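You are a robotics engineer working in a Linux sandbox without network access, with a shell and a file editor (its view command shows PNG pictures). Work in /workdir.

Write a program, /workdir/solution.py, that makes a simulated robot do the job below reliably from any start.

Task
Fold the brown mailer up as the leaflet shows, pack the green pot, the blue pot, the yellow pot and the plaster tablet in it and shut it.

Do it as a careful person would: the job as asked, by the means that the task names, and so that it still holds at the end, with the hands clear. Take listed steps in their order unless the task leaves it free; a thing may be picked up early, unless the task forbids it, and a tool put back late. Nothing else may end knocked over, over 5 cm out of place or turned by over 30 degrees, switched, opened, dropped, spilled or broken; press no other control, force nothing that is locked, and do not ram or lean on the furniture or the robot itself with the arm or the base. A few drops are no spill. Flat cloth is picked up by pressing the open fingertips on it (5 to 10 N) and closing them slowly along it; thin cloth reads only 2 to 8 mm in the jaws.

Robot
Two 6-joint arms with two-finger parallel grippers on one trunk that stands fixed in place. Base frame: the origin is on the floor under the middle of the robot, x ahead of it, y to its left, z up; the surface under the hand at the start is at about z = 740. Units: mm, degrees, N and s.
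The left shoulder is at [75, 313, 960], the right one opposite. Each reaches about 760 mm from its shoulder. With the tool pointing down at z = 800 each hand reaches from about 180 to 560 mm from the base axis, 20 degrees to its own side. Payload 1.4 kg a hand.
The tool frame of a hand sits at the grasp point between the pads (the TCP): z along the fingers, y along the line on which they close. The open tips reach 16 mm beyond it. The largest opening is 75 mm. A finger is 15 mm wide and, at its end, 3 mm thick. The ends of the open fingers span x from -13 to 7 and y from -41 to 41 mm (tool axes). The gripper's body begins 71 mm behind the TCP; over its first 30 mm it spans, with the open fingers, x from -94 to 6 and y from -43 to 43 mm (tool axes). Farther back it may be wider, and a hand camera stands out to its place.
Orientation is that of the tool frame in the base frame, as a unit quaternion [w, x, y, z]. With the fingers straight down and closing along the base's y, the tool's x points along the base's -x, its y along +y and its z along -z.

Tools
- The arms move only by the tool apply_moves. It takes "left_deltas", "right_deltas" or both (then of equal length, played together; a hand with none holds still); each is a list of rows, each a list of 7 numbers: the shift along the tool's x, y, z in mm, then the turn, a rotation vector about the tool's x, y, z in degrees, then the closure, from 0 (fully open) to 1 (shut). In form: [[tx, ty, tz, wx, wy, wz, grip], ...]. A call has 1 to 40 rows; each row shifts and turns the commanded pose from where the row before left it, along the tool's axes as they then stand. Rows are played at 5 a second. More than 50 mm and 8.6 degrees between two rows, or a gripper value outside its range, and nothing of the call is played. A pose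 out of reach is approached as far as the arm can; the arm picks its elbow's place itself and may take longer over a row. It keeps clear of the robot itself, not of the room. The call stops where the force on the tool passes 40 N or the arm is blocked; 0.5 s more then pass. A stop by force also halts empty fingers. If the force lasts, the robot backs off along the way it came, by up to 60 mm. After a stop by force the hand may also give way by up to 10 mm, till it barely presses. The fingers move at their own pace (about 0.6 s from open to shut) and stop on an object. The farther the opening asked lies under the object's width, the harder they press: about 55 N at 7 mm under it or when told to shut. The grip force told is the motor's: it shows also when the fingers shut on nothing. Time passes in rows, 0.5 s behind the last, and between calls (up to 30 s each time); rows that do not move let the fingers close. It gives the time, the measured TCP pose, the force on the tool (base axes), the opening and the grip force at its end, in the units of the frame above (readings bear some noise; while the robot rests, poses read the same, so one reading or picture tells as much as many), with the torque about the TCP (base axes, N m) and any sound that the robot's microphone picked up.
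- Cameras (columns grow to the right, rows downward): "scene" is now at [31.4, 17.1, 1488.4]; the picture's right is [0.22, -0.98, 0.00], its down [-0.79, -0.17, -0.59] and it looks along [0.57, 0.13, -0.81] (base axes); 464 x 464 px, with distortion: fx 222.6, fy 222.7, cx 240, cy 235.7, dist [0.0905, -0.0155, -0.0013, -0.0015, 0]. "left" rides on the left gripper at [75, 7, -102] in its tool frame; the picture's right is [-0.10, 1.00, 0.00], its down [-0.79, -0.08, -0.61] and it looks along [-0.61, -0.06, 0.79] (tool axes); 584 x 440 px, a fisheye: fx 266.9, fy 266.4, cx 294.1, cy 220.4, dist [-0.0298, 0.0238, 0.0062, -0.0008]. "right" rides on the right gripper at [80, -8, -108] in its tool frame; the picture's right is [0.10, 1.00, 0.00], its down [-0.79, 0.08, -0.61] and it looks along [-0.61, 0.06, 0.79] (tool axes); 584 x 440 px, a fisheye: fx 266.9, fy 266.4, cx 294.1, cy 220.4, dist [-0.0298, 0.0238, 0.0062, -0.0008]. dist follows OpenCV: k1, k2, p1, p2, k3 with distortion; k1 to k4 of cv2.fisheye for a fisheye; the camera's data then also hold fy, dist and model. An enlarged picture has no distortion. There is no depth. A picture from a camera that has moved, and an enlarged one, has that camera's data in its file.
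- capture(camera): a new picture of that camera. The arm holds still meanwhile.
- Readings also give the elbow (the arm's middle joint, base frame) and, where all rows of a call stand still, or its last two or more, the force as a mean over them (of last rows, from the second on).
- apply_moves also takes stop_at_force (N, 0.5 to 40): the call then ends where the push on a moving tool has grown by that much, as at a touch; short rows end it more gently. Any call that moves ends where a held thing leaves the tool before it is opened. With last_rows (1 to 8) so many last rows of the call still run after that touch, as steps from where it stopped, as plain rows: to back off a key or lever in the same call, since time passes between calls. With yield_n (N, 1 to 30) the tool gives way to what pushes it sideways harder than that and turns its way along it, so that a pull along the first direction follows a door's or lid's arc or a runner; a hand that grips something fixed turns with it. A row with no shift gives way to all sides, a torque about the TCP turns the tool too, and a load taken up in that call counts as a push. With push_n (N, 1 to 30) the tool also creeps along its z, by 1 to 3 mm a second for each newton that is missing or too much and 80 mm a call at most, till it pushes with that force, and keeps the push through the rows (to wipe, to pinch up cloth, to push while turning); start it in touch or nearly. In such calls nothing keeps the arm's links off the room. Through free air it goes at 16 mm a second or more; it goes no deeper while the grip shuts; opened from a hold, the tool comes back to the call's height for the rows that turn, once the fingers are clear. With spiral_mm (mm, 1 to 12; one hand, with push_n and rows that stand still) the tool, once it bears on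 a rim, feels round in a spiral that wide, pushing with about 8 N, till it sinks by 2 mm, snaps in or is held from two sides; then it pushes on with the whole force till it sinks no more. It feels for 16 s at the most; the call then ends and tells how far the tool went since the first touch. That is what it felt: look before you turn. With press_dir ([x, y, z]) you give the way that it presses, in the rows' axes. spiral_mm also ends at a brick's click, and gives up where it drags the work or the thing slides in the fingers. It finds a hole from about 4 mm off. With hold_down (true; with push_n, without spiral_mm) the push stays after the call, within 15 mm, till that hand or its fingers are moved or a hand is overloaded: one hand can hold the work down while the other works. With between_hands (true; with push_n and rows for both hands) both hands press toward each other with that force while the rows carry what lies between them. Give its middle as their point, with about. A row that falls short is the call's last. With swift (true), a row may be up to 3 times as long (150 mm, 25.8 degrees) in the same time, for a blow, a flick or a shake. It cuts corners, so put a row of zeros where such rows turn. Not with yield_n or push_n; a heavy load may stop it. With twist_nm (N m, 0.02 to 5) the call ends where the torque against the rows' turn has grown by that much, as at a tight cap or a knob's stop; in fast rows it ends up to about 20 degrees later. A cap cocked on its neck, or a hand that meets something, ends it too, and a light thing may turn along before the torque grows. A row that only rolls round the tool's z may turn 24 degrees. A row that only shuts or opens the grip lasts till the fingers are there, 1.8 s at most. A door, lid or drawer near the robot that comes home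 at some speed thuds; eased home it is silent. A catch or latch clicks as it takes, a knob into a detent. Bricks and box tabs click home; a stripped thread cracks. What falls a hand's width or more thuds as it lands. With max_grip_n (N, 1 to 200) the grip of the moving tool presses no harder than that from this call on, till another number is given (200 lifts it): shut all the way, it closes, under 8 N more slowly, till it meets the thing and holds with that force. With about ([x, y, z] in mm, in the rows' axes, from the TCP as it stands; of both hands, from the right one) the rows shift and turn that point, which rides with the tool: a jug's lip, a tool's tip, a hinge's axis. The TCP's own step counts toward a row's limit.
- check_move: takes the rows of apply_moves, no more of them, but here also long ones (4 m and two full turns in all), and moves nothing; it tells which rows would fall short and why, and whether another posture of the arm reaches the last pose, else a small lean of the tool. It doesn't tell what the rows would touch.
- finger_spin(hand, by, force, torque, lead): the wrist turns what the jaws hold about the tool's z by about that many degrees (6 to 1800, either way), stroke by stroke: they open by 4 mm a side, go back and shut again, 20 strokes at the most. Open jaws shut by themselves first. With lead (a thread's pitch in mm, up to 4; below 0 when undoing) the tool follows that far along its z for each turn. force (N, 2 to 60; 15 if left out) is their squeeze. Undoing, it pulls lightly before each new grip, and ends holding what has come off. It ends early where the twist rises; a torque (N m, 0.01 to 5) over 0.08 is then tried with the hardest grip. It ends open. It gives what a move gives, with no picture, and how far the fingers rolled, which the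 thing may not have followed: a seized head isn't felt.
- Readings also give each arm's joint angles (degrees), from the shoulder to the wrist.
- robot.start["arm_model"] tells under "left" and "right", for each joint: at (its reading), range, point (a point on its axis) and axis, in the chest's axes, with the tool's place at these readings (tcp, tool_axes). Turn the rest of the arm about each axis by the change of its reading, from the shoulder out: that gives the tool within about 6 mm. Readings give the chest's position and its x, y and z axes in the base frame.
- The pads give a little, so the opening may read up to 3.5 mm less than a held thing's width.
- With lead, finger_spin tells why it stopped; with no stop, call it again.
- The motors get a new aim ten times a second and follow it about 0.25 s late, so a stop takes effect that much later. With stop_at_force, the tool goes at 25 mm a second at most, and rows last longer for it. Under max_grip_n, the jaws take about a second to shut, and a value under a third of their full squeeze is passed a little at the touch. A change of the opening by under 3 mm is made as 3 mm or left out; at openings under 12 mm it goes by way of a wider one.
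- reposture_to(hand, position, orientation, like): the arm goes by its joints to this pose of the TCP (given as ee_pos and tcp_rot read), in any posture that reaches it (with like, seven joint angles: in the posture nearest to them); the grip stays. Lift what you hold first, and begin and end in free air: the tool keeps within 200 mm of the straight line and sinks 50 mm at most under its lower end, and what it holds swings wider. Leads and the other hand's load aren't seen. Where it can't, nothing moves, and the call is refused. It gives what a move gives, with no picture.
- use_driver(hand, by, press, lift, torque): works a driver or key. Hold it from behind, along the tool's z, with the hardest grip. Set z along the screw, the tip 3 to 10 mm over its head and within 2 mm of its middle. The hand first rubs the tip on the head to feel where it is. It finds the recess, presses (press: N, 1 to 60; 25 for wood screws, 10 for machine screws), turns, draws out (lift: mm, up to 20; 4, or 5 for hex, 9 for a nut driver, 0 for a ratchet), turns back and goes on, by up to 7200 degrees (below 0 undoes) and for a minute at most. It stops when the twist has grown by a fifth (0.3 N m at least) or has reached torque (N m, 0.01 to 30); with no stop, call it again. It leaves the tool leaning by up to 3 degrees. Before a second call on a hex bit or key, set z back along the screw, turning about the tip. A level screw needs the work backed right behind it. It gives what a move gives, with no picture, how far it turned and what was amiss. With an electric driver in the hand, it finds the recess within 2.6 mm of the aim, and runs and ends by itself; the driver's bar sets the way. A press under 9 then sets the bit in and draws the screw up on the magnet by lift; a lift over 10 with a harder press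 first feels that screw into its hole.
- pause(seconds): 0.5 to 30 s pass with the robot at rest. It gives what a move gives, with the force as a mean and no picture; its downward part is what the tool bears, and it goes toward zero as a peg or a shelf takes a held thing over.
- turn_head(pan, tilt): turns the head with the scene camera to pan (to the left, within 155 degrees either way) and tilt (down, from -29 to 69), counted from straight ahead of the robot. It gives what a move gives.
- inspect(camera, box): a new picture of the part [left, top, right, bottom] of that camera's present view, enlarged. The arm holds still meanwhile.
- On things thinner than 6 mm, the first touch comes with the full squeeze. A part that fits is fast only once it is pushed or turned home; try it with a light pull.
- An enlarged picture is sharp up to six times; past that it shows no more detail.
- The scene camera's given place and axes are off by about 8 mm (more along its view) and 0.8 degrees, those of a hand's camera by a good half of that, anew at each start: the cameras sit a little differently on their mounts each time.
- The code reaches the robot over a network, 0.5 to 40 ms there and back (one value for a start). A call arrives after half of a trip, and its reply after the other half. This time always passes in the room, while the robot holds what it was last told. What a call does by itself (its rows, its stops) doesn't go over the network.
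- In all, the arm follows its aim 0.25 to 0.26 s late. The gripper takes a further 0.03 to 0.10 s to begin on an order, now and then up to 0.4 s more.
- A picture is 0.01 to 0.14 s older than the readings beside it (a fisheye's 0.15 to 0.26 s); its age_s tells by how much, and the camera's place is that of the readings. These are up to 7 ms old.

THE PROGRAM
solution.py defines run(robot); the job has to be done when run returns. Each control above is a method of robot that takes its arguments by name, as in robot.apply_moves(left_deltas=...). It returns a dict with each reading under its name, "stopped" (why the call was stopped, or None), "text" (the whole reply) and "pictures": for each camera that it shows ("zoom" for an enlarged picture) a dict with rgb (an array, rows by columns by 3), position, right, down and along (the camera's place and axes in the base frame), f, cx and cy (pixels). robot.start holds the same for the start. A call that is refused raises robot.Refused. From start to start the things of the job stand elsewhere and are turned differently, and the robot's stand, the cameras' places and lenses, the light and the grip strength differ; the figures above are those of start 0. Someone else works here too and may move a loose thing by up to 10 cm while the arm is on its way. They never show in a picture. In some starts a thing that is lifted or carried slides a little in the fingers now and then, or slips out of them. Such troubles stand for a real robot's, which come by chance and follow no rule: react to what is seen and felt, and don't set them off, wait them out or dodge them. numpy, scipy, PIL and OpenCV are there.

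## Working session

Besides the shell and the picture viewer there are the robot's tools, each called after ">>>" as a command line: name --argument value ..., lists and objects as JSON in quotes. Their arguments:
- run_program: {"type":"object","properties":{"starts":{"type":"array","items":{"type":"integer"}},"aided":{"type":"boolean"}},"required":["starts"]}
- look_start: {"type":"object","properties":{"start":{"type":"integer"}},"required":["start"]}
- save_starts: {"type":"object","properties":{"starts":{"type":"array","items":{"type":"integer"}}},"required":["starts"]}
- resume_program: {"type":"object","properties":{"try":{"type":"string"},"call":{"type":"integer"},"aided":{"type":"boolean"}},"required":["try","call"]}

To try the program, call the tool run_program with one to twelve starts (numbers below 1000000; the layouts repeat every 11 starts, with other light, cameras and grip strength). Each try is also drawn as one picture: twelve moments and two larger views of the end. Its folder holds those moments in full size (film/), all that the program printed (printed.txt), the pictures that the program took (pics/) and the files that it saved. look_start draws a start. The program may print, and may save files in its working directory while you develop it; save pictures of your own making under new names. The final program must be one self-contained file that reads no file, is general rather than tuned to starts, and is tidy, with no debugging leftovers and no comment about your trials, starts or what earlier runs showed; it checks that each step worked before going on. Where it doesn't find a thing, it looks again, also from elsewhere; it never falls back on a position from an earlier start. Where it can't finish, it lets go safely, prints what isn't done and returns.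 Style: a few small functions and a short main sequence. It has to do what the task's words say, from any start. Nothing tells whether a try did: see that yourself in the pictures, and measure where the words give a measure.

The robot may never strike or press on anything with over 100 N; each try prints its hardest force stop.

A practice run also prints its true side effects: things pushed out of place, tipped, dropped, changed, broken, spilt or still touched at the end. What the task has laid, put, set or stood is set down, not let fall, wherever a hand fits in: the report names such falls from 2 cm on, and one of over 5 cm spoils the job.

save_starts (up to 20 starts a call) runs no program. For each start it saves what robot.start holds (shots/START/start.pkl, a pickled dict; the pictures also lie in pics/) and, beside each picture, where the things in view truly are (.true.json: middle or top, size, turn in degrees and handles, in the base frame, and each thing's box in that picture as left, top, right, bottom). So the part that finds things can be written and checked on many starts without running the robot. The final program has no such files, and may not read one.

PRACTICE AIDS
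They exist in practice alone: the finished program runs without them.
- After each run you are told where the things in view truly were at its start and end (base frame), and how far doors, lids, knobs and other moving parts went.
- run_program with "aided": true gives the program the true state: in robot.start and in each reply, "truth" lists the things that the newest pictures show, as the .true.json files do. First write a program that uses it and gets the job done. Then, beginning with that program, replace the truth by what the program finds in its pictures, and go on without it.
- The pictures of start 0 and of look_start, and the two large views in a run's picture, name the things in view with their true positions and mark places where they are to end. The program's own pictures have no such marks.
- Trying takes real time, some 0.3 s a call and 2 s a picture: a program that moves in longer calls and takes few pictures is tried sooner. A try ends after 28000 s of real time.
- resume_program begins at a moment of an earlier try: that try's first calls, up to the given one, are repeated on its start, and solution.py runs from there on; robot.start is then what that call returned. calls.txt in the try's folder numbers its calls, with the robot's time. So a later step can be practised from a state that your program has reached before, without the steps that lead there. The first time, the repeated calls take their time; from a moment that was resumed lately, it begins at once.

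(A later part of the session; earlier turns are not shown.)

```bash
cd /workdir; cat src/g_lay.py
```

```text
from f_move import *

# ---------------------------------------------------------------- getting ready

SURVEY = [(19, 11, 113, 31, 83, -107), (62, 32, 97, 37, 130, -74), (12, 40, 83, 66, 47, 12), (6, 24, 107, 36, 43, 76), (39, 54, 48, 78, 88, 105)]
SQUARE = -90                      # the mailer's turn when its front faces the robot
FLAT = SQUARE - 15                # while its front edge is lifted
ASKEW = SQUARE + 58               # and while its back wall is creased
NOOKS = [[np.array([(-150, -54, 0), (-.7, -.7, 0)]) * (s, 1, 1), np.array(other) * (s, 1, 1)]      # pairs of (place, way out)
         for other in ([(150, 54, 0), (.7, .7, 0)], [(93, 194, 0), (.8, .6, 0)]) for s in (1, -1)]


def yaw_of(pose):
    return bearing(pose.Q[:, 0])


def sight_blank(rig, camera, view, blank):
    """A sighting of the flat blank by a camera whose errors are not yet known, if it is a good one."""
    best = []
    for start in (blank, find_mailer(view, blank, blank.pose.p, 120, yaw_of(blank.pose) + np.arange(-30, 31, 5))):
        model, info = fit([view], start, np.r_[20, 20, 20, 4, 4, 4, [.01] * len(HINGES)], (32, 26, 20, 14, 9, 6, 4, 3, 3))
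        best.append((*support([view], model), model, info))
    found, due, model, info = max(best, key=lambda b: b[0])
    at = view.pose if camera == 'scene' else rig.hands[camera].seen_from
    return [sighting(camera, at, view, model, info)] if found > max(60, .7 * due) else []


def find_blank(rig):
    view = rig.from_head()
    rig.mailer = find_mailer(view, Mailer(Pose()), vec(470, 30, 0), 260, range(0, 360, 5))
    return sight_blank(rig, 'scene', rig.from_head(grid(rig.mailer.pose(MIDDLE), 260, 260).reshape(-1, 3)), rig.mailer)


def survey(rig):
    """Looks at the flat blank from many sides, to learn where cameras and fingers truly are."""
    rig.note(rig.robot.turn_head(pan=0, tilt=60))
    for hand in rig.hands.values():
        hand.home()
    sightings = find_blank(rig)
    require(sightings, 'the flat mailer is not to be seen')
    for h, hand in rig.hands.items():
        seen = []
        for q in SURVEY:
            hand.go(*hand.swing(vec(q), OPEN), step=48)
            view = rig.from_hand(hand)
            seen += sight_blank(rig, h, view, rig.mailer)
            fingers, info = fit([view], Fingers(view.pose @ hand.mount.inv(), OPEN), vec(15, 15, 15, 1.5, 1.5, 1.5), (12, 9, 6, 4, 3, 2, 1.5, 1.5))
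            if support([view], fingers, 1)[0] > 42:
                sightings.append(sighting(h, hand.seen_from, view, fingers, info))
        hand.home()
        require(len(seen) > 2, 'the hand\'s camera does not show the mailer')
        sightings += seen
    before = rig.mailer.pose
    sightings += find_blank(rig)
    require(np.linalg.norm(rig.mailer.pose.p - before.p) < 12, 'the mailer was moved')
    place, rig.head, _ = calibrate(rig.hands, before, sightings)
    rig.mailer = Mailer(place)
    for hand in rig.hands.values():
        hand.goal = hand.joints()
    rig.table = find_table(rig.from_head(), rig.mailer)


def search(rig, names):
    """Where things are: as the head sees them, with the hands out of the way, or else as a hand sees them from above."""
    found = {}

    def scan(view, middle):
        for name in names:
            seen = find_thing(view, name, middle, 250)
            found[name] = max(found.get(name, seen), seen, key=lambda s: s[0])
        return min(score for score, _ in found.values()) > .56

    for hand in rig.hands.values():
        if not (rig.holder and rig.holder.hand is hand):
            hand.home()
    middles = [vec(rig.table.front + 190, y, TABLE) for y in (rig.table.left - 210, rig.table.left - 580)]
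    good = [scan(rig.from_head(grid(middle, 230, 230).reshape(-1, 3)), middle) for middle in middles][-1]
    for hand in rig.hands.values():
        for y in (-330, -120):
            if not good and not rig.holder:
                hand.travel(hand.upright(vec(400, y * SIGN[hand.h], TABLE + 260), 10, OPEN))
                good = scan(rig.from_hand(hand), vec(480, y * SIGN[hand.h], 0))
                hand.home()
    for name, (score, _) in found.items():
        require(score > .45, f'the {name} is not to be seen')
    return {name: pose for name, (_, pose) in found.items()}


Grasp = namedtuple('Grasp', 'hand lean twist')
Load = namedtuple('Load', 'hand held place yaw')      # a thing in a hand, and where it came from


def grasp_aim(grasp, name, thing, height):
    """The aim that has the pads at the middle of a thing; without a twist, the tablet is taken by its ends."""
    aim = grasp.hand.upright(thing.p, grasp.lean, OPEN)
    Q = turn(0, 0, wrap(grasp.twist + (name == TABLET) * (yaw_of(thing) - bearing(aim.pose.Q[:, 1])), 180)) @ aim.pose.Q
    return aim._replace(pose=Pose(thing.p + (height + THINGS[name].grip) * Z - Q @ (-3, 0, 4), Q))


def choose_grasp(rig, name, thing):
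    hand = min(rig.hands.values(), key=lambda hand: np.linalg.norm(thing.p - hand.points[0]))
    for lean, twist in product((19, 25, 12, 31, 37, 43, 49, 55), (0, 90) if name == TABLET else (0, 45, -45, 80, -80)):
        if all(hand.reaches(grasp_aim(Grasp(hand, lean, twist), name, thing, z)) for z in (0, 60, 120)):
            return Grasp(hand, lean, twist)
    raise Trouble(f'the {name} is out of reach')


def easy(grasp):
    return grasp.lean < 28


def pick(rig, name, thing):
    """Takes a thing up; gives the hand and the thing's pose in it."""
    grasp, height = choose_grasp(rig, name, thing), 120
    hand = grasp.hand
    hand.travel(grasp_aim(grasp, name, thing, height))
    for _ in range(6):
        before, (score, thing) = thing, find_thing(rig.from_hand(hand), name, thing.p, 130)
        require(score > .45, f'the {name} is not where it was')
        stayed = np.linalg.norm(thing.p - before.p) < (9 if height < 120 else 25)
        if stayed and height < 120:
            break
        height, grasp = 45 if stayed else 120, grasp if stayed else choose_grasp(rig, name, thing)
        require(grasp.hand is hand, f'the {name} was moved')
        hand.go(grasp_aim(grasp, name, thing, height), step=35)
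    hand.go(*(grasp_aim(grasp, name, thing, z) for z in (40, 18, 0)), step=12)
    hand.go(hand.aim._replace(width=0), max_grip_n=30)
    if abs(hand.width() - (32 if grasp.twist == 90 else THINGS[name].width)) > 10:
        hand.let_go(OPEN, 0, 110 * Z)
        raise Trouble(f'the {name} is not in the hand')
    held = hand.pose().inv() @ thing
    held.p[1] -= (held.p + held.Q[:, 2] * 18)[1]
    rig.load = Load(hand, held, thing.p, bearing(hand.aim.pose.Q[:, 1]))
    return hand, held


def carrying(hand, held, p, yaw):
    """The aim that has a held thing upright with its foot at p and the jaws' line at a bearing."""
    Q = turn(0, 0, yaw - bearing(held.Q[1])) @ held.Q.T
    return Aim(Pose(p - Q @ held.p, Q), 0, vec(1, 0, 16), NONE)


def carry(hand, held, place, yaw, height=40):
    """Lifts a held thing and brings it over a place, turning the jaws' line to a bearing."""
    foot, start = (hand.aim.pose @ held).p * (1, 1, 0) + place * Z, bearing(hand.aim.pose.Q[:, 1])
    hand.go(*(carrying(hand, held, foot + (place - foot) * t + height * Z, start + wrap(yaw - start) * t) for t in np.linspace(0, 1, 5)), step=30)
    require(hand.width() > 20, 'a thing slipped out')


def set_down(rig, hand, held, place, yaw):
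    hand.go(*(carrying(hand, held, place + z * Z, yaw) for z in (40, 12, 5, -1)), step=7)
    rig.load = None
    hand.let_go(hand.width() + 22, 0, 90 * Z)


def park(rig, name, thing, place):
    hand, held = pick(rig, name, thing)
    yaw = bearing(hand.upright(place, 0, 0).pose.Q[:, 1])
    carry(hand, held, place, yaw)
    set_down(rig, hand, held, place, yaw)


def work_places(rig):
    """Where the flat blank is to lie, where the tray is folded, and where it is packed and shut."""
    front, y = rig.table.front, np.clip(rig.table.left - 370, -45, 25)
    far = max(0, front - 282)
    return [on_table(400 + far, max(y, 0) + 15 + far / 5, FLAT), *(on_table(max(x, front + 52), y, SQUARE) for x in (400, 388))]


def between(a, b, t):
    """The blank part of the way from one place to another, turning about its middle."""
    yaw = yaw_of(a) + wrap(yaw_of(b) - yaw_of(a)) * t
    return on_table(*(a(MIDDLE) * (1 - t) + b(MIDDLE) * t - turn(0, 0, yaw) @ MIDDLE)[:2], yaw)


def through(*stops):
    return [stops[0]] + [between(a, b, t) for a, b in zip(stops, stops[1:]) for t in np.linspace(0, 1, 7)[1:]]


def route(rig):
    """The places that the flat blank is slid through. A big turn is made near the table's front, with no panel quite over its edge."""
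    here, goal = rig.mailer.pose, work_places(rig)[0]
    spin, stops = wrap(FLAT - yaw_of(here)), [here]
    for yaw in np.linspace(FLAT - spin, FLAT, int(abs(spin) / 30) + 1)[:-1] if abs(spin) > 45 else ():
        near = min(max(P @ turn(0, 0, yaw + d)[0] for P in outline - MIDDLE) for outline in OUTLINES for d in (-15, 0, 15))
        stops.append(on_table(*((max(395, rig.table.front + 15 - near), goal.p[1], 0) - turn(0, 0, yaw) @ MIDDLE)[:2], yaw))
    return through(*stops, goal)


def room_needed(rig):
    """For the points of the table: how far each is from where the mailer and the hands will sweep."""
    flat, work, _ = work_places(rig)
    shapes = [place(s) for place in route(rig) + through(flat, on_table(*work.p[:2], ASKEW), work) for s in OUTLINES]
    shapes += [work([(-u, -70, 0), (u, -70, 0), (u, v, 0), (-u, v, 0)]) for u, v in ((255, 45), (170, 260))]
    clear = np.ones(rig.table.room.shape, np.uint8)
    for shape in shapes:
        cv2.fillPoly(clear, [np.int32((shape - rig.table.points[0, 0])[:, :2] / 2.5)], 0)
    return cv2.distanceTransform(clear, cv2.DIST_L2, 5) * 2.5


def set_aside(rig, name, things, apart):
    """Moves a thing to the nearest place that is free, in easy reach and apart from the work."""
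    points, table = rig.table.points, rig.table
    reach = np.min([np.linalg.norm((points - hand.points[0])[..., :2], axis=2) for hand in rig.hands.values()], 0)
    gaps = {n: np.linalg.norm(points - thing.p, axis=2) for n, thing in things.items()}
    others = np.min([gaps[n] for n in things if n != name] + [0 * reach + 99], 0)
    room = np.where(gaps[name] < 60, np.minimum(table.left - points[..., 1], points[..., 0] - table.front), table.room)
    lack = sum(np.maximum(0, a) for a in (48 - apart, 35 - room, 78 - others, reach - 470, 335 - points[..., 0]))
    cost = 30 * lack + .3 * gaps[name] - np.minimum(apart, 75) - np.minimum(room, 70) + 9e3 * (points[..., 1] * things[name].p[1] < 0)
    park(rig, name, things[name], points.reshape(-1, 3)[cost.argmin()])


def clear_table(rig):
    """Sets the things that are in the way, or hard to take, to the side."""
    for _ in range(9):
        things = search(rig, THINGS)
        rig.table = find_table(rig.from_head(), rig.mailer)
        apart = room_needed(rig)
        awkward = [name for name, thing in things.items() if not easy(choose_grasp(rig, name, thing))
                   or apart.flat[np.linalg.norm(rig.table.points - thing.p, axis=2).argmin()] < 32]
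        if not awkward:
            return
        set_aside(rig, min(awkward, key=lambda name: things[name].p[0]), things, apart)
    raise Trouble('there is no room on the table')


def slide(rig, way):
    """Slides the flat blank along a way, as far as the arms can, between two fingertips set into opposite nooks of its outline."""
    def over(hand, p):
        return hand.upright(p, hand.lean_to_reach(p) + 4, 0)

    def followed(pair):
        """How far a pair of nooks can be followed, and whether the front one's push turns the blank the right way."""
        helps = np.clip(round(wrap(yaw_of(way[-1]) - yaw_of(way[0])) / 6), -1, 1) * np.sign(min(pair, key=lambda nook: nook[0, 1])[0, 0])
        for i, place in enumerate(way):
            P = place(np.array(pair)[:, 0])
            skew = abs(wrap(bearing(P[0] - P[1]) - 90))
            if (skew > 60 or P[:, 0].min() < rig.table.front + 20 or P[:, 1].max() > rig.table.left - 25
                    or not all(hand.reaches(over(hand, p)) for hand, p in zip(hands, P))):
                return i, helps
        return len(way), helps, -skew

    def aims(*stops):
        return {hand: [over(hand, place(nook + gap * out + z * Z)) for place, gap, z in stops] for hand, (nook, out) in zip(hands, pair)}

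    def lag(hand):
        return np.linalg.norm(hand.lag()[:2])

    def skimming(hand, aim):
        """Just in touch with the table; a tip that lags has dug in and is eased up."""
        return [shifted(aim, (hand.tip()[2] - 3 + np.clip(.5 * lag(hand) - 7, 0, 12)) * Z)]

    hands = list(rig.hands.values())
    pair = max((pair[::k] for pair in NOOKS for k in (1, -1)), key=followed)
    first, *way = way[:max(1, followed(pair)[0])]
    require(way, 'the mailer lies out of reach')
    for hand, (aim,) in aims((first, 16, 55)).items():
        hand.travel(aim)
    rig.move(aims(*[(first, 16, z) for z in (35, 22, 14, 9, 5, 1, -3)]), 25)
    for place in [first, *way[(len(way) - 1) % 2::2]]:
        rig.move({hand: skimming(hand, aim) for hand, (aim,) in aims((place, -5, 0)).items()}, 12)
        if max(map(lag, hands)) > 45:
            break
    rig.mailer = Mailer(place, rig.mailer.angles)
    rig.move({hand: [shifted(hand.aim, z * Z - hand.lag()) for z in (5, 14, 55)] for hand in hands}, 25)


def lay_square(rig):
    """Brings the flat blank in front of the robot, with its lid at the far side."""
    for _ in range(12):
        rig.look()
        way = route(rig)
        off = way[0].minus(way[-1])
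        if max(-14, rig.table.front + 108 - way[-1].p[0]) < off[0] < 14 and -15 < off[1] < 30 and abs(off[5]) < 6:
            return
        slide(rig, way)
    raise Trouble('the mailer does not slide')
```

```bash
cd /workdir; cat src/h_fold.py
```

```text
from g_lay import *

# ---------------------------------------------------------------- folding the tray

def slope(angle):
    """The way along a panel that rises towards the front at an angle."""
    return turn(-angle, 0, 0) @ -Y


def wall_point(u, pitch, angle, r):
    """A place r up the front wall, which stands at an angle to the table while the base is pitched up about its back edge."""
    return vec(u, 49, 1.5) + 98.2 * slope(pitch) + r * slope(angle)


def wall_tool(angle, lean):
    return turn(90 - angle, 0, 0) @ turn(0, lean, 0) @ tool(-Z, X)


def side_tool(lean, aside):
    return turn(0, lean, 0) @ turn(aside, 0, 0) @ tool(-Z, -Y)


def end_tool(lean, spin):
    return turn(0, 0, spin) @ turn(0, lean, 0) @ tool(-Z, -X)


class Holder:
    """A hand that pinches the front wall."""

    def __init__(self, hand, lean, angle=85):
        self.hand, self.lean, self.frame = hand, lean, hand.rig.mailer.pose
        self.u, v, z = hand.tip()
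        self.r = z - 1.5
        self.shift = (v - wall_point(0, 0, angle, self.r)[1]) * Y

    def at(self, pitch, angle, press=10, frame=None):
        p = wall_point(self.u, pitch, angle, self.r) + self.shift
        return self.hand.at(p, wall_tool(angle, self.lean), 0, -press * Z, frame=frame or self.frame)

    def go(self, *stops, step=15):
        self.hand.go(*(self.at(*stop) for stop in stops), step=step)
        require(self.hand.width() > 1, 'the front wall slipped out')


def release(rig, angle=65):
    """The holder lets the front wall down to an angle and leaves it."""
    holder, rig.holder = rig.holder, None
    if holder:
        holder.hand.go(holder.at(0, angle, 0))
        holder.hand.let_go(30, 75, vec(90, 0, 40))
        rig.mailer.angles['front'] = min(rig.mailer.angles['front'], angle)
        holder.hand.home()


def hold_front(rig, hand, lean, u=55):
    """Has the hand hold the creased front wall upright."""
    def at(angle, r, width, press=0, shift=NONE):
        return hand.at(wall_point(u, 0, angle, r) + shift, wall_tool(max(angle, 62), lean), width, -press * Z)

    if rig.holder and rig.holder.hand is hand:
        return
    release(rig)
    angle = np.clip(rig.look(doubt={'front': (10, 90)})['front'], 30, 88)
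    hand.travel(at(angle, 70, 36, shift=vec(20, 0, 55)))
    angle = np.clip(rig.look(hand)['front'], 30, 88)
    steep = max(angle, 68)
    hand.go(at(angle, 62, 36, shift=vec(8, 0, 25)), at(angle, 52, 36, shift=8 * Z), at(angle, 36, 36), *(at(steep, 22, w) for w in (26, 15, 7, 0, 0)), step=13)
    require(1 < hand.width() < 5, 'the front wall is not in the hand')
    hand.go(*(at(a, 22, 0, 8) for a in np.linspace(steep, 85, 4)), step=10)
    rig.look(expect={'front': 85})
    rig.holder = Holder(hand, lean)


def get_under(rig, u, push):
    """A fingertip of the left hand pushes on the front edge, lifts it by friction and rolls under it. Tells whether it did."""
    hand = rig.hands[L]

    def finger(p, angle=76, lean=-8, spin=15, force=NONE):
        return hand.at(p, turn(0, 0, -spin) @ wall_tool(angle, lean), 64, force, finger=-Y - Z)

    hand.travel(finger((u, -116, 45)))
    rig.look(hand)
    hand.go(*(finger((u, -111, z), force=f * -Z) for z, f in ((10, 0), (6, 0), (2, 0), (-1, 3))))
    z = hand.tip()[2]
    hand.go(finger((u, -100, z), force=(0, 0, -3)), finger((u, -100, z), force=(0, push, -3)), step=8)
    touch = vec(0, hand.tip()[1] + 100, z)
    stops = (0,), (1,), (2,), (3,), (4, 76, 0), (5, 76, 15), (5, 76, 30), (6, 66, 30, 5), (8, 56, 30, 0), (11, 52, 30, 0)
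    if touch[1] < 14:
        hand.go(*(finger(wall_point(u, a, a, 51) - 1.5 * slope(a + 90) + touch, *how, force=(.5 + a / 60) * slope(a + 90) - push * slope(a))
                  for a, *how in stops), step=4, slow=2)
    if hand.tip()[1] < -78:
        return True
    hand.go(shifted(hand.aim, 25 * Z)._replace(force=NONE))
    return False


def lift_front(rig):
    """The right hand holds the back wall down while the left one gets under the front edge and pinches it."""
    left, right, u = rig.hands[L], rig.hands[R], 42

    def press(z, force=0, spin=-55, u=42):
        return right.at((u, 88, z), turn(tilt, 0, 0) @ turn(0, 0, 10) @ turn(0, 25 + tilt * .7, 0) @ tool(-Z, heading(spin)), 0, (0, 0, -force))

    for tilt in range(0, 41, 4):
        if right.reaches(press(3), 50):
            break
    right.travel(press(70))
    right.go(press(12), press(7), press(3), press(3, 22), step=25)
    pinched = any(get_under(rig, u, push) for push in vec(7, 7, 6.3, 6.6) - rig.tries * .5)
    if pinched:
        right.go(press(3, 16, -25), step=25)
        left.go(*(left.at(wall_point(u, a, a, r) - 1.5 * slope(a + 90), wall_tool(50, 30), w, (.5 + a / 60) * slope(a + 90) - push * slope(a), -Y - Z)
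                  for a, r, w, push in ((15, 51, 64, 6), (20, 50, 58, 6), (28, 46, 50, 5), (36, 36, 42, 3), (44, 26, 34, 1), (50, 20, 30, 0))), step=8)
        left.go(*(left.at(wall_point(u, 50, 50, 20), wall_tool(50, 30), w, 1.5 * slope(140)) for w in (19, 7, 0, 0)))
        pinched = 1 < left.width() < 5
    right.go(press(5, 0, -25), press(60, 0, -25, 60), press(120, 0, -25, 220), step=30)
    right.home()
    require(pinched, 'the front edge did not come up')
    rig.holder = Holder(left, 30)
    rig.holder.u, rig.holder.r, rig.holder.shift = u, 20, NONE


def crease_back(rig, pitch):
    """The holder lifts the blank, lowers it on to its far end and turns the base over on to the back wall; then sets it down."""
    holder, work = rig.holder, work_places(rig)[1]
    start, bent = holder.frame, rig.mailer.angles['front'] * .5

    def at(frame, pitch, angle, rise=0, press=0, back=0):
        return holder.at(pitch, angle, press, frame @ Pose((0, -back, rise)))

    def turned(t):
        return on_table(*work.p[:2], SQUARE + (ASKEW - SQUARE) * t)

    askew = turned(1)
    way = [at(between(start, askew @ Pose((0, -25, 0)), t), pitch + (85 - pitch) * t, 55 + (30 + bent) * t, 8 + 120 * t) for t in np.linspace(0, 1, 8)]
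    way += [at(askew, 85 + 15 * t, 85 + 15 * t + bent, 128 * (1 - t), 0, 25 * (1 - t)) for t in np.linspace(.2, 1, 5)]
    holder.hand.go(*way, step=20)
    holder.hand.go(*(at(askew, a, min(a + bent, 156), 0, 6) for a in range(100, 141, 10)), at(askew, 147, 156, press=7))
    rig.wait(5)
    way = [at(askew, a, a, rise) for a, rise in ((135, 5), (120, 15), (105, 20), (90, 20), (75, 20))]
    way += [at(turned(1 - t), 70 - 50 * t, 75 + 15 * t, 12) for t in np.linspace(0, 1, 8)]
    holder.hand.go(*way, at(work, 8, 90, 5), step=20)
    holder.frame = work
    holder.go((0, 85, 8), step=8)
    rig.mailer = Mailer(work, rig.mailer.angles)
    rig.look(expect={'front': 85, 'back': 75}, doubt={'back': (0, 100)})
    rig.holder = Holder(holder.hand, holder.lean)


def raise_walls(rig):
    """Leaflet 2: the front and back walls."""
    angles = rig.look()
    if angles['front'] < 20:
        rig.holder = None
        lay_square(rig)
        lift_front(rig)
        crease_back(rig, 50)
    if rig.mailer.angles['back'] < 66:
        hold_front(rig, rig.hands[L], 30, 40)
        crease_back(rig, 0)
    require(rig.mailer.angles['back'] > 62, 'the back wall does not stay up')


def fold_ear(rig, hand, wall):
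    name, side = f'{hand.h} {wall} ear', -1 if wall == 'front' else 1
    flip, Q = vec(1, -side, 1), end_tool(33, 10 * (side < 0))

    def at(angle, r=32, gap=3, push=0, shift=NONE):
        hinge = vec(99.7, side * (49 + 18.5 / np.tan(np.radians(rig.mailer.angles[wall]))), 20)
        return hand.at(hinge + flip * (r * heading(angle) - gap * heading(angle + 90)) + shift, Q, 0, flip * push * heading(angle + 90))

    hand.travel(at(-45, 40, shift=vec(45, 0, 60)))
    rig.look(hand)
    hand.go(at(-45, 40, shift=vec(45, 0, 35)), at(-45, 40, shift=vec(45, 0, 10)), at(-45, 40), step=20)
    hand.go(at(-20, 36), *(at(a, min(32, 38 - a / 14), push=1.5) for a in (0, 15, 30, 45, 60, 75, 90, 110, 130, 150)), at(165, 26, 0, 2), step=10)
    rig.wait(3)
    hand.go(*(at(a, 30, 8) for a in (115, 90, 60)), at(50, 30, 10, shift=vec(35, 0, 25)), at(50, 30, 10, shift=vec(70, 0, 50)), step=20)
    require(rig.look(hand, {name: 95}, {name: (0, 130)})[name] > 75, f'the {name} does not stay in')


def fold_ears(rig, h):
    """Leaflet 3, on one side."""
    for wall in ('front', 'back'):
        if rig.mailer.angles[f'{h} {wall} ear'] < 75:
            hold_front(rig, rig.hands[OTHER[h]], 30 if h == R else 15, 40 if h == R else 55)
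            fold_ear(rig, rig.hands[h], wall)


def side_aim(hand, u, z, lean, width, press=0, v=-12, aside=25):
    """Jaws across the side wall; the place is that of the upper, inner finger."""
    return hand.at((u, v, z), side_tool(lean, aside), width, -press * Z, finger=Z - X)


def crease_side(rig):
    """The holder pitches the base so that the right hand gets under the side flap and can crease it."""
    hand, name = rig.hands[R], 'right outer'
    if rig.mailer.angles[name] > 25:
        return

    def way(*stops):
        return [side_aim(hand, u, z, 45, 0, v=-20, aside=15) for u, z in stops]

    hold_front(rig, rig.hands[L], 30, 40)
    hand.travel(*way((265, 60)))
    rig.look(hand)
    rig.holder.go((10, 88, 0), (20, 88, 0), (30, 88, 0))
    hand.go(*way((228, 12), (196, 10), (190, 28)), step=10)
    rig.holder.go((15, 82, 0), (5, 75, 0), (0, 75, 10))
    hand.go(*way((178, 48), (160, 68), (135, 82), (110, 86), (95, 84)), step=10)
    rig.wait(2)
    hand.go(*way((125, 82), (160, 66), (195, 45), (245, 55)))
    require(rig.look(hand, {name: 42, 'front': 75}, {name: (0, 70)})[name] > 25, 'the right side wall does not stay up')


def bear_on_ears(rig):
    """The left hand's fingers press on the left ears, which stands the front and back walls up; the holder leaves."""
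    hand = rig.hands[L]

    def at(z, width, press=0, aside=.3):
        return hand.at((76, 2, z), end_tool(40, 4), width, (0, aside * press, -press))

    hold_front(rig, rig.hands[R], 15)
    rig.holder.go((0, 80))
    hand.travel(at(100, 44))
    rig.look(hand, {'front': 80})
    hand.go(at(85, 44), at(70, 44), at(58, 44), at(54, 44), at(50, 44), at(46, 44, 4))
    rig.move({hand: [at(43, 36, 6), at(40, 28, 8), at(37, 20, 12), at(36, 14, 12)],
              rig.holder.hand: [rig.holder.at(0, a, 5) for a in (85, 90, 94, 94)]}, 6)
    hand.go(at(36, 14, 12, 0))
    release(rig, 92)
    hand.go(at(36, 14, 6, 0), at(36, 19, 6, 0), at(36, 19, 6, 0))


def roll_side(rig, hand):
    """Leaflet 4 and 5 on one side: up with the wall, over the ears and down. A wall that is curled already is stood up from outside."""
    if rig.mailer.angles[hand.h + ' top'] < 30:
        over = (185, 42, 45, 0), (172, 57, 45, 15), (163, 66, 45, 35), (154, 72, 45, 58), (134, 80, 45, 58), (114, 82, 45, 58), (96, 78, 45, 62)
        down = (82, 73, 45, 66), (70, 66, 45, 66), (66, 50, 32, 62), (69, 36, 20, 54), (75, 23, 10, 44)
    else:
        over = (190, 65, 45, 30), (150, 75, 45, 62), (100, 74, 45, 62), (62, 76, 45, 62)
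        down = (50, 62, 30, 66), (49, 40, 12, 60), (62, 24, 5, 47)
    hand.go(*(side_aim(hand, *stop) for stop in over), step=10)
    hand.go(*(side_aim(hand, *stop) for stop in (*down, (81, 14, 5, 34, 2), (86, 13, 5, 24, 2))), step=8)
    hand.go(*[side_aim(hand, 98, 13, 3, 0)] * 8, step=8, max_grip_n=25)


def pinch_wall(rig, hand):
    """Takes a rolled side wall from above."""
    hand.travel(side_aim(hand, 81, 100, 5, 36))
    rig.look(hand)
    hand.go(*(side_aim(hand, u, z, 5, w) for u, z, w in ((81, 70, 36), (81, 16, 36), (86, 14, 24), (93, 13, 12), *[(99, 13, 0)] * 4)), step=10, max_grip_n=25)
    require(5 < hand.width() < 12, f'the {hand.h} wall is not in the hand')


def seat_tab(rig, hand, clicks):
    """Rocks the pinched wall, which draws the inner wall down till its tab clicks. The hand keeps its pinch."""
    h = hand.h
    for lean, press in ((-6, 10), (-15, 10), (3, 0), (-6, 10), (-15, 10), (-20, 10), (3, 0), (-10, 14), (-20, 14)):
        if rig.clicks == clicks:
            hand.go(*[side_aim(hand, 99, 13, lean, 0, press)] * 2, step=8)
    hand.go(*[side_aim(hand, 99, 13, 0, 0)] * 2)
    require(rig.clicks > clicks or stands(rig, h), f'the {h} tab did not click')
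    rig.mailer.angles.update({f'{h} outer': 90, f'{h} top': 82, f'{h} inner': 98, f'{h} front ear': 90, f'{h} back ear': 90, 'front': 88, 'back': 87})


def stands(rig, h):
    """Whether the side wall was seen to stay upright by itself, which it does only with its tab in the slot."""
    return rig.mailer.angles[h + ' outer'] > 82


def roll_right(rig):
    hand, clicks = rig.hands[R], rig.clicks
    if stands(rig, R):
        pinch_wall(rig, hand)
        return seat_tab(rig, hand, clicks)
    bear_on_ears(rig)
    hand.travel(side_aim(hand, 235, 55, 45, 0))
    rig.look(hand, {'front': 88, 'back': 87})
    roll_side(rig, hand)
    seat_tab(rig, hand, clicks)
    rig.hands[L].let_go(35, 0, 80 * Z)


def get_under_left(rig):
    """The right hand tips the tray by its finished wall so that the left one gets under the other flap."""
    left, right = rig.hands[L], rig.hands[R]
    if right.width() > 15:
        pinch_wall(rig, right)
    left.travel(side_aim(left, 260, 60, 45, 0))
    rig.look(left)
    grip, foot = shifted(right.aim, -right.lag() * (1, 1, 0)), rig.mailer.pose((104, 0, 0))

    def tipped(angle, press=0):
        return grip._replace(pose=grip.pose.moved(np.r_[NONE, angle * rig.mailer.pose.Q[:, 1]], foot), force=-press * Z)

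    right.go(tipped(5), tipped(11))
    left.go(*(side_aim(left, u, z, 45, 0) for u, z in ((228, 14), (194, 12), (190, 30))), step=10)
    right.go(tipped(4), tipped(0, 10))
    rig.look()


def roll_left(rig):
    left, right, clicks = rig.hands[L], rig.hands[R], rig.clicks
    if stands(rig, L):
        pinch_wall(rig, left)
    else:
        get_under_left(rig)
        roll_side(rig, left)
        right.let_go(26, 0, 85 * Z)
        right.home()
    seat_tab(rig, left, clicks)
    left.let_go(26, 0, 85 * Z)
```

```bash
cd /workdir; cat src/i_shut.py src/j_main.py; cat main_dev.py hook.py build.py lg.py
```

```text
from h_fold import *

# ---------------------------------------------------------------- packing and shutting

BERTHS = dict(zip(THINGS, ((54, 60), (10, 22), (-28, -16), (-64, -56))))      # where along the tray each is lowered, and slid to


def straighten(rig):
    """Slides the tray back to its place."""
    rig.look()
    work, hand = work_places(rig)[2], rig.hands[L]
    off = rig.mailer.pose.minus(work)
    if np.abs(off[:2]).max() > 15 or abs(off[5]) > 4:
        hold_front(rig, hand, 30, 55)
        hand.insist(*(rig.holder.at(0, 87, 2, between(rig.mailer.pose, work, t)) for t in (.3, .6, .85, 1, 1)))
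        rig.mailer, rig.holder.frame = Mailer(work, rig.mailer.angles), work
        release(rig, 87)
        rig.look()


def in_tray(rig, name):
    middle = rig.mailer.pose.p
    score, thing = find_thing(rig.from_head(grid(middle, 130, 130).reshape(-1, 3)), name, middle, 110, shade=1)
    return score > .4 and (np.abs(rig.mailer.pose.inv()(thing.p)[:2]) < (90, 45)).all()


def put_in(rig, name):
    """Brings a thing round the lid's wing and lowers it into the tray, with the wrist leaning away from the lid."""
    hand, held = pick(rig, name, search(rig, [name])[name])
    side, (above, berth), start = SIGN[hand.h], BERTHS[name], rig.mailer.pose.inv()(rig.load.place)
    yaw = yaw_of(rig.mailer.pose) - side * 92

    def at(u, v, z):
        foot = rig.mailer.pose((u, v, z))
        aim = carrying(hand, held, foot, yaw)
        return aim._replace(pose=aim.pose.moved(np.r_[NONE, 8 * rig.mailer.pose.Q[:, 0]], foot))

    if abs(start[0]) < 235 and start[1] > -10:
        carry(hand, held, rig.mailer.pose((side * 240, start[1], 0)), rig.load.yaw)
    carry(hand, held, rig.mailer.pose((side * 235, -35, 0)), yaw)
    hand.go(at(side * 190, -25, 68), at(above, -6, 68), step=25)
    rig.look(hand)
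    require(hand.width() > 20, f'the {name} slipped out')
    beyond = hand.insist(at(above, 3, 64)) * (1, 1, 0)
    hand.go(*(shifted(at(u, 3, z), beyond) for u, z in ((above, 40), (above, 20), (above, 11), (berth, 9), (berth, 2))), step=9)
    rig.load = None
    hand.let_go(hand.width() + 9, 0, vec(0, -6, 75))
    hand.go(shifted(hand.aim, rig.mailer.pose.Q @ (side * 200 - berth, -40, 20)), step=30, leeway=50)


def pack(rig, name):
    rig.look()
    if not in_tray(rig, name):
        put_in(rig, name)
        require(in_tray(rig, name), f'the {name} is not in the tray')


def flap_aim(hand, u, angle, width, back=0, press=0, hinge=(50, 147)):
    """Jaws on the tuck flap, which leans forward by an angle."""
    Q = wall_tool(90 - angle, 30)
    return hand.at(vec(u, *hinge) + 17 * slope(90 - angle) - back * Q[:, 2], Q, width, -press * Z)


def hold_lid(rig, hand, u):
    """Pinches the flap and stands the lid upright."""
    def at(width, back):
        angles = rig.mailer.angles
        angle = angles['back'] + angles['lid'] + angles['flap'] - 90
        Q = wall_tool(90 - max(angle, back / 4), 30)
        return hand.at(rig.mailer.place('lid', u, 194.4) + 17 * slope(90 - angle) - back * wall_tool(90 - angle, 30)[:, 2], Q, width)

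    rig.look()
    hand.travel(at(42, 70))
    rig.look(hand)
    hand.go(at(42, 65), at(42, 40), *(at(w, 0) for w in (42, 26, 15, 7, 0, 0)), step=20)
    require(1 < hand.width() < 5, 'the lid is not in the hand')
    hand.go(flap_aim(hand, u, 0, 0), flap_aim(hand, u, 0, 0, press=6), step=8)
    rig.look(expect={'lid': 90 - rig.mailer.angles['back'], 'flap': 0})


def wing_aim(hand, u, v, width=45, force=NONE, z=98):
    """The place is that of the front finger."""
    return hand.at((u, v, z), end_tool(33, 8), width, vec(*force, 0)[:3], finger=-Y)


def pinch_wing(rig, hand):
    """A finger sweeps the wing round from behind, and the jaws press it flat against the lid."""
    hand.travel(wing_aim(hand, 195, 72, z=140))
    rig.look(hand)
    hand.go(wing_aim(hand, 155, 70, z=110), wing_aim(hand, 121, 67), step=20)
    hand.go(*(wing_aim(hand, u, v, 45, force) for u, v, *force in
              ((121, 40, 0, -2.5), (119, 27, -1, -2.5), (111, 19, -2.5, -1.5), (99, 17, -3, 0), (85, 20, -3, 1), (76, 26, -2, 2))), step=10)
    beyond = hand.insist(wing_aim(hand, 74, 27, 36, (-2, 2))) @ rig.mailer.pose.Q[:, 0] * rig.mailer.pose.Q[:, 0]
    hand.go(*(shifted(wing_aim(hand, 74, v, w, (0, 0, -press)), beyond) for v, w, press in ((29, 26, 0), (34, 17, 0), (39, 8, 0), (39, 8, 4))), step=10)
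    rig.mailer.angles[hand.h + ' wing'] = 165


def leave_wing(rig, hand):
    hand.go(*(wing_aim(hand, *stop) for stop in ((75, 35, 18), (77, 29, 30), (83, 21, 40), (108, 17))),
            wing_aim(hand, 143, 17, z=118), wing_aim(hand, 215, 10, z=150), step=20)
    rig.mailer.angles[hand.h + ' wing'] = 98


def fold_wing(rig, h):
    """Leaflet 6: one wing."""
    name, holder = h + ' wing', rig.hands[OTHER[h]]
    hold_lid(rig, holder, 35)
    pinch_wing(rig, rig.hands[h])
    rig.wait(3)
    leave_wing(rig, rig.hands[h])
    holder.let_go(30, 60, vec(90, 0, 35))
    require(rig.look(doubt={name: (0, 130)})[name] > 83, f'the {name} does not stay in')


def lid_aim(hand, lid, flap, pitch, spare=2, press=0, r=33):
    """One finger is behind the lid and one on the flap, which they hold folded; pitch is the hand's, forward."""
    edge = vec(35, 48.5, 52.7) + 94 * slope(90 - lid)
    p, behind = edge + r * slope(90 - lid - flap) - 2.5 * slope(-lid - flap), slope(180 - lid)
    width = (edge + 1.5 * behind - p) @ behind / (slope(180 - pitch) @ behind) + spare
    return hand.at(p, wall_tool(90 - pitch, 28), width, press * slope(-min(90, lid + flap)), finger=-Y)


def crease_flap(rig, hand):
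    """Leaflet 6: bends the flap forward as far as the wrist goes, and lets go of it."""
    hand.go(*(flap_aim(hand, 45, a, 0, press=5, hinge=(50 + a / 25, 147)) for a in np.linspace(0, 74, 8)))
    rig.wait(3)
    hand.go(*(flap_aim(hand, 45, *stop) for stop in ((63, 0), (52, 0), (42, 0), (42, 22), (42, 22), (42, 22, 50), (42, 22, 80))), step=25)


def fold_flap(rig, hand):
    """Folds the creased flap down between the fingers. Gives how far beyond its aim the hand has to press."""
    hand.travel(shifted(lid_aim(hand, 0, 10, 0, 36), rig.mailer.pose.Q @ (25, 0, 40)))
    angles = rig.look(hand, {'flap': 43}, {'flap': (0, 70)})
    require(angles['flap'] > 25, 'the flap does not stay bent')
    lid = np.clip(angles['back'] + angles['lid'] - 89, 0, 10)
    hand.go(lid_aim(hand, lid, 10, 0, 36), lid_aim(hand, lid, 30, 0, 24), step=11)
    beyond = hand.insist(*(lid_aim(hand, lid + 1, flap, 0, spare, press, 35) for flap, spare, press in
                           ((50, 16, 1.5), (66, 10, 4), (82, 7, 5), (96, 4, 5), (105, 3, 5), (105, 3, 5))))
    require(rig.look(hand, {'flap': 105}, {'flap': (35, 135)})['flap'] > 90, 'the flap is not between the fingers')
    return beyond


def lower_lid(rig, hand, beyond):
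    """Leaflet 7: leads the flap in behind the front wall, then presses the lid home. The box may creep meanwhile."""
    def behind(lid, pitch, width, press, r=68, rise=0):
        p = vec(35, 48.5, 52.7 + rise) + r * slope(90 - lid) - 2 * slope(-lid)
        return hand.at(p, wall_tool(90 - pitch, 28), width, -press * Z, finger=Y)

    for stops in (((3, 116, 2), (10, 120, 8), (22, 120, 17), (35, 120, 26)), ((48, 120, 35), (56, 120, 41), (63, 120, 45), (69, 120, 47))):
        beyond = hand.insist(*(lid_aim(hand, *stop, press=4) for stop in stops), beyond=beyond)
        rig.look(hand, {'lid': stops[-1][0], 'flap': 115}, {'flap': (70, 135)})
    _, v, z = rig.mailer.pose.inv()(hand.pose()(fingertip(hand.pose().Q, hand.width(), rig.mailer.pose.Q[:, 1]))) - (0, 48.5, 52.7)
    r = np.clip(np.hypot(v, z), 55, 72)
    if np.degrees(np.arctan2(-v, z)) < 64:
        hand.insist(*[behind(69, 47, hand.aim.width, 4, r)] * 3, beyond=beyond)
    hand.go(behind(71, 35, 33, 4, (r + 68) / 2), behind(74, 20, 38, 4), behind(78, 5, 50, 4), step=10)
    hand.go(behind(85, 0, 65, 5), behind(92, 0, 70, 7), behind(93, 0, 70, 10), step=6)
    rig.wait(5)
    hand.go(*(behind(90, 0, 70, 0, rise=rise) for rise in (0, 30, 100)))
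    rig.mailer.angles.update({'lid': 91, 'flap': 90, 'left wing': 95, 'right wing': 95})


def lid_is_shut(rig):
    """Measures the lid and its flap from the side, where they stand out best."""
    hand = rig.hands[R]
    hand.travel(hand.at((190, 0, 130), wall_tool(90, 30), OPEN))
    angles = rig.look(hand, doubt={'lid': (0, 90), 'flap': (0, 100)})
    return angles['back'] + angles['lid'] > 173


def open_lid(rig):
    """A fingertip under the flap's end stands a lid up again that has sunk too far forward to be pinched."""
    hand, angles = rig.hands[R], rig.mailer.angles
    lid, flap = angles['back'] + angles['lid'] - 90, angles['flap']

    def at(u, t, gap):
        way = slope(90 - (lid + flap) * (1 - t) + 25 * t)
        p = vec(u, 48.5, 52.7) + 94 * slope(90 - lid * (1 - t) + 12 * t) + 30 * way + gap * np.cross(X, way)
        return hand.at(p, turn(-25, 0, 0).T @ side_tool(50, 0), 0)

    hand.travel(shifted(at(150, 0, 14), 30 * Z))
    rig.look(hand)
    hand.go(at(130, 0, 14), at(95, 0, 14), *(at(70, t, 0) for t in np.linspace(0, 1, 9)))
    rig.wait(3)
    hand.go(at(70, .8, 15), at(70, .7, 30), at(150, .7, 40))
    rig.look(expect={'lid': 10, 'flap': 25}, doubt={'lid': (-10, 50), 'flap': (0, 80)})


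def shut(rig):
    """Leaflet 6 and 7: the left wing, the flap, and the lid."""
    left, right = rig.hands[L], rig.hands[R]
    if not (rig.tries and lid_is_shut(rig)):
        if rig.mailer.angles['lid'] + rig.mailer.angles['flap'] > 65:
            open_lid(rig)
        hold_lid(rig, right, 45)
        pinch_wing(rig, left)
        crease_flap(rig, right)
        beyond = fold_flap(rig, right)
        leave_wing(rig, left)
        require(rig.look(doubt={'left wing': (40, 130)})['left wing'] > 78, 'the left wing does not stay in')
        lower_lid(rig, right, beyond)
        left.home()
        require(lid_is_shut(rig), 'the lid is not shut')
    right.home()
from i_shut import *

# ---------------------------------------------------------------- the job

def put_back(rig):
    """Returns a thing that is still in a hand to where it came from."""
    load, rig.load = rig.load, None
    if load and load.hand.width() > 20:
        hand, held = load[:2]
        hand.go(carrying(hand, held, (hand.pose() @ held).p * (1, 1, 0) + (TABLE + 70) * Z, bearing(hand.aim.pose.Q[:, 1])))
        carry(*load, 70)
        set_down(rig, *load)


def lower_mailer(rig):
    """Sets the mailer down if the holder has it lifted."""
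    holder, rig.holder = rig.holder, None
    if holder and holder.hand.width() > 1 and holder.hand.pose().p[2] > TABLE + 60:
        holder.go((45, 75, 0), (20, 85, 0), (0, 85, 5))


def make_safe(rig):
    """Sets down what the hands hold and takes them clear."""
    first, second = sorted(rig.hands.values(), key=lambda hand: any(user and user.hand is hand for user in (rig.holder, rig.load)))
    actions = [first.withdraw, partial(put_back, rig), partial(lower_mailer, rig), second.withdraw]
    for i, action in enumerate(actions):
        try:
            action()
        except (Trouble, rig.robot.Refused) as trouble:
            print('while letting go:', trouble)
            if i < 8:
                actions.append(action)


def attempt(rig, what, step, hinges):
    """Tries a step a few times; after a failure, the hinges that it may have moved are measured anew."""
    for rig.tries in range(4):
        try:
            if rig.tries and hinges:
                rig.look(doubt=dict.fromkeys(hinges, (0, 125)))
            step(rig)
            return True
        except (Trouble, rig.robot.Refused) as trouble:
            print(f'{what}: {trouble}')
            make_safe(rig)
    return False


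def on_side(h, *panels):
    return [f'{h} {panel}' for panel in panels]


WALLS = ['back', 'front']
STEPS = [('finding the mailer', survey, []),
         ('making room', clear_table, []),
         ('raising the front and back walls', raise_walls, WALLS),
         ('folding the right ears in', partial(fold_ears, h=R), WALLS + on_side(R, 'front ear', 'back ear')),
         ('creasing the right wall', crease_side, WALLS + on_side(R, 'outer')),
         ('folding the left ears in', partial(fold_ears, h=L), WALLS + on_side(L, 'front ear', 'back ear')),
         ('rolling the right wall over', roll_right, WALLS + on_side(R, 'outer', 'top', 'inner')),
         ('rolling the left wall over', roll_left, on_side(L, 'outer', 'top', 'inner')),
         ('setting the tray straight', straighten, ['lid']),
         *[(f'packing the {name}', partial(pack, name=name), ['lid']) for name in THINGS],
         ('setting the tray straight again', straighten, ['lid']),
         ('folding the right wing', partial(fold_wing, h=R), ['lid', 'flap', 'right wing']),
         ('shutting the lid', shut, ['lid', 'flap', 'right wing', 'left wing'])]


def run(robot):
    rig = Rig(robot)
    for i, step in enumerate(STEPS):
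        if not attempt(rig, *step):
            print('Not done:', '; '.join(what for what, _, _ in STEPS[i:]))
            return
    print('The mailer is folded, packed and shut.')
import sys; sys.path.insert(0,'/workdir')
import hook,traceback,random
from hook import *
FUZZ=.3
KEYS='survey clear walls earsR side earsL rollR rollL straight green blue yellow tablet straight2 wing shut'.split()
MOVES=dict(walls=23,earsR=8,side=6,earsL=14,rollR=17,rollL=13,straight=11,green=10,blue=10,yellow=10,tablet=10,wing=10,shut=32)
def shots(rig):
    try: rig.from_head(grid(rig.mailer.pose.p,220,220).reshape(-1,3))
    except Exception: pass
LEFT=[0]; move2=Rig.move
def fuzzed(rig,ways,*a,**o):
    move2(rig,ways,*a,**o); LEFT[0]-=1
    if LEFT[0]==0:
        for h in ways: h.slacken()
        raise Trouble('INJECTED')
Rig.move=fuzzed
def run(robot):
    rig,done=begin(robot,True); fails=[]
    J.print=lambda *a:log('PRINT',str(a)[:200])
    rnd=random.Random(os.getcwd()+str(robot.start['left_ee_pos'])+str(robot.start['pictures']['scene']['position']) if not done else 0)
    for name,(what,step,hinges) in list(zip(KEYS,STEPS))[KEYS.index(done)+1 if done else 0:]:
        LEFT[0]=0
        if FUZZ and name in MOVES and (name=='shut' or rnd.random()<FUZZ): LEFT[0]=rnd.randint(12 if name=='shut' else 2,MOVES[name])
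        def f(rig):
            if fails.count(name)>=3: raise SystemExit
            try: step(rig)
            except Trouble as e: LEFT[0]=0; fails.append(name); log('TROUBLE',name,str(e)[:90]); shots(rig); raise
        try:
            if not attempt(rig,what,f,hinges): break
        except SystemExit: break
        except Exception: log(traceback.format_exc()); print(traceback.format_exc()[-400:]); break
        LEFT[0]=0; checkpoint(rig,name)
    else: print('all done')
    print('last',name,'fails',*fails)
"""Development wrapper: logs truth beside estimates, saves states and the data of each look."""
import sys,pickle,glob,os,io,re; sys.path.insert(0,'/workdir/src')
import j_main as J, f_move as F, g_lay as G
from j_main import *
np.set_printoptions(precision=1,suppress=True,linewidth=220)
TN={n:'brown mailer '+{'front':'front wall','back':'back wall','flap':'tuck flap'}.get(n,n.replace('outer','outer wall').replace('inner','inner wall').replace('top','wall top').replace('wing','lid wing')) for n in HINGES}
short=lambda n:n.replace('left ','L').replace('right ','R').replace('front ear','fe').replace('back ear','be').replace('outer','out').replace('inner','in').replace('front','F').replace('back','B')
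class Spy:
    def __init__(s,robot,n=0): s.r=robot; s.n=n; s.start=robot.start; s.Refused=robot.Refused; s.truth={}; s.t=robot.start['clock']
    def __getattr__(s,name):
        def f(**k):
            r=getattr(s.r,name)(**k); s.n+=name!='check_move'; s.t=r.get('clock',s.t)
            if name in('capture','inspect'): s.truth.update({t['name']:t for t in r.get('truth',[])})
            for k in r:
                if 'leant' in k or 'out of reach' in k or k=='heard': log('  !',k,str(r[k])[:110])
            return r
        return f
LOG=[]; SPY=None; SAVE=True
def log(*a):
    s=io.StringIO(); print(f'{SPY.n}@{SPY.t:.0f}',*a,file=s); LOG.append(s.getvalue())
    with open('log.txt','a') as f: f.write(s.getvalue())
def truth_of(T):
    t=T.get('brown mailer'); return (on_table(*t['centre'][:2],t['yaw']) if t else None),{n:T[TN[n]]['now'] for n in HINGES if TN[n] in T and 'now' in T[TN[n]]}
look0,settle0=Rig.look,F.settle; VIEWS=[]
def settle1(views,m,doubt):
    r=settle0(views,m,doubt); VIEWS.append(([(v.lens,v.pose,v.spheres) for v in views],m,doubt,r)); return r
F.settle=settle1
def look1(rig,hand=None,expect=None,doubt=None):
    SPY.truth={}; VIEWS.clear()
    try: return look0(rig,hand,expect,doubt)
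    finally:
        if VIEWS:
            m,q=max((v[3] for v in VIEWS),key=lambda r:r[1]); tp,ta=truth_of(SPY.truth)
            if SAVE: pickle.dump((VIEWS[0],tp,ta,getattr(rig,'gauge',None)),open(f'look{SPY.n:04d}.pkl','wb'))
            e=(getattr(rig,'gauge',Pose())@m.pose).minus(tp)[[0,1,5]] if tp else ''
            log('look',sys._getframe(1).f_code.co_name,hand.h[0] if hand else '-',f'q{q:.2f}'+'*'*(len(VIEWS)>1),np.round([*m.pose.p[:2],yaw_of(m.pose)]).astype(int),'err',e,' '.join(f'{short(n)}{a:.0f}'+(f'/{ta[n]:.0f}' if n in ta and abs(ta[n]-a)>3 else '' if n in ta else '?') for n,a in m.angles.items() if abs(a)>4 or abs(ta.get(n,0))>4))
Rig.look=look1
SEEN={}
def changes(rig):
    ta=truth_of({t['name']:t for t in rig.reply.get('truth',[])})[1]; out=[]
    for n,a in ta.items():
        if abs(a-SEEN.get(n,0))>1.9: out.append(f'{short(n)}{a:.0f}'); SEEN[n]=a
    return ' '.join(out)
move0=Rig.move
def move1(rig,ways,*a,**o):
    f=sys._getframe(1)
    while f.f_code.co_name in('go','travel','move1','let_go','home','insist','move','fuzzed'): f=f.f_back
    try: move0(rig,ways,*a,**o)
    finally:
        for hand in ways:
            M=rig.mailer.pose; want=hand.mirror*M.inv()(hand.aim.pose(hand.aim.tip)); T={t['name']:t for t in rig.reply.get('truth',[])}
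            log('  .',f.f_code.co_name,f.f_lineno,hand.h[0],np.round(want).astype(int),'off',np.round(hand.tip()-want).astype(int),f'w{hand.width():.1f}','F',round(np.linalg.norm(rig.reply[hand.h+'_ft_force'])),changes(rig))
Rig.move=move1
cal0=G.calibrate
def cal1(arms,blank,S):
    r=cal0(arms,blank,S); rig=arms[L].rig; tp=truth_of(SPY.truth)[0]
    if tp: rig.gauge=tp@r[0].inv()
    log('cal',len(S),round(r[2].cost),r[0].minus(tp)[[0,1,5]] if tp else '',r[1].p,*[(a.error,(a.told_mount.inv()@a.mount).p) for a in arms.values()]); return r
G.calibrate=cal1
def checkpoint(rig,name):
    rig.wait(.5); r,rig.robot=rig.robot,None; rep=rig.reply; rig.reply={k:v for k,v in rep.items() if k!='pictures'}
    if SAVE: pickle.dump((rig,SPY.n,name),open(f'state_{name}.pkl','wb'))
    rig.robot=r; log('== done',name,time.strftime('%X'))
def begin(robot,resume=None):
    global SPY
    if robot.start['clock']>0 and resume:
        for f in sorted(glob.glob('/workdir/runs/*/state_*.pkl'))[::-1]:
            rig,n,name=pickle.load(open(f,'rb'))
            if abs(rig.reply['clock']-robot.start['clock'])<.25 and np.allclose(rig.reply['left_ee_pos'],robot.start['left_ee_pos'],atol=1.5):
                SPY=rig.robot=Spy(robot,n); log('resumed',f); return rig,name
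        raise SystemExit('no state')
    SPY=Spy(robot); return Rig(SPY),None
"""Concatenates src/ into final.py (and solution.py with an argument)."""
import glob,re,sys,shutil
DOC='''"""Folds the brown mailer, packs the three pots and the tablet in it and shuts it.

The mailer is modelled as hinged panels, which are fitted to the edges in the cameras' pictures before and after each step.
The arms are soft, so each move is worked out for their joints, with allowance for friction and for the push that is wanted.
"""
'''
out=DOC
for i,f in enumerate(sorted(glob.glob('/workdir/src/[a-j]_*.py'))):
    s=open(f).read()
    s=re.sub(r'^from [a-j]_\w+ import \*\n+','',s)
    out+=s.rstrip('\n')+'\n\n\n'
out=out.rstrip('\n')+'\n'
open('/workdir/final.py','w').write(out)
compile(out,'final.py','exec')
if sys.argv[1:]: shutil.copy('/workdir/final.py','/workdir/solution.py')
print(out.count('\n'),'lines')
"""python3 lg.py RUN [start|all] [from-step] [to-step] [regex]"""
import sys,glob,re
run=sys.argv[1]; a=sys.argv[2:]+[None]*4
for d in sorted(glob.glob(f'/workdir/runs/{run}_start*'),key=lambda d:int(d.split('start')[1])):
    if a[0] not in(None,'all') and d.split('start')[1] not in a[0].split(','): continue
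    L=open(d+'/log.txt').read().split('\n'); print('#',d.split('/')[-1])
    if not a[1]:
        print(' '.join(l.split()[3]+':'+l.split()[0] for l in L if '== done' in l))
        for l in L:
            if 'TROUBLE' in l or 'leant' in l or 'Error' in l or 'letting go' in l or 'out of reach' in l: print(l[:150])
        continue
    on=a[1]=='-'
    for l in L:
        if on and (not a[3] or re.search(a[3],l)): print(re.sub(r' +',' ',l).replace('[ ','[')[:150])
        if f'== done {a[1]} ' in l: on=True
        if a[2] and f'== done {a[2]} ' in l: break
```

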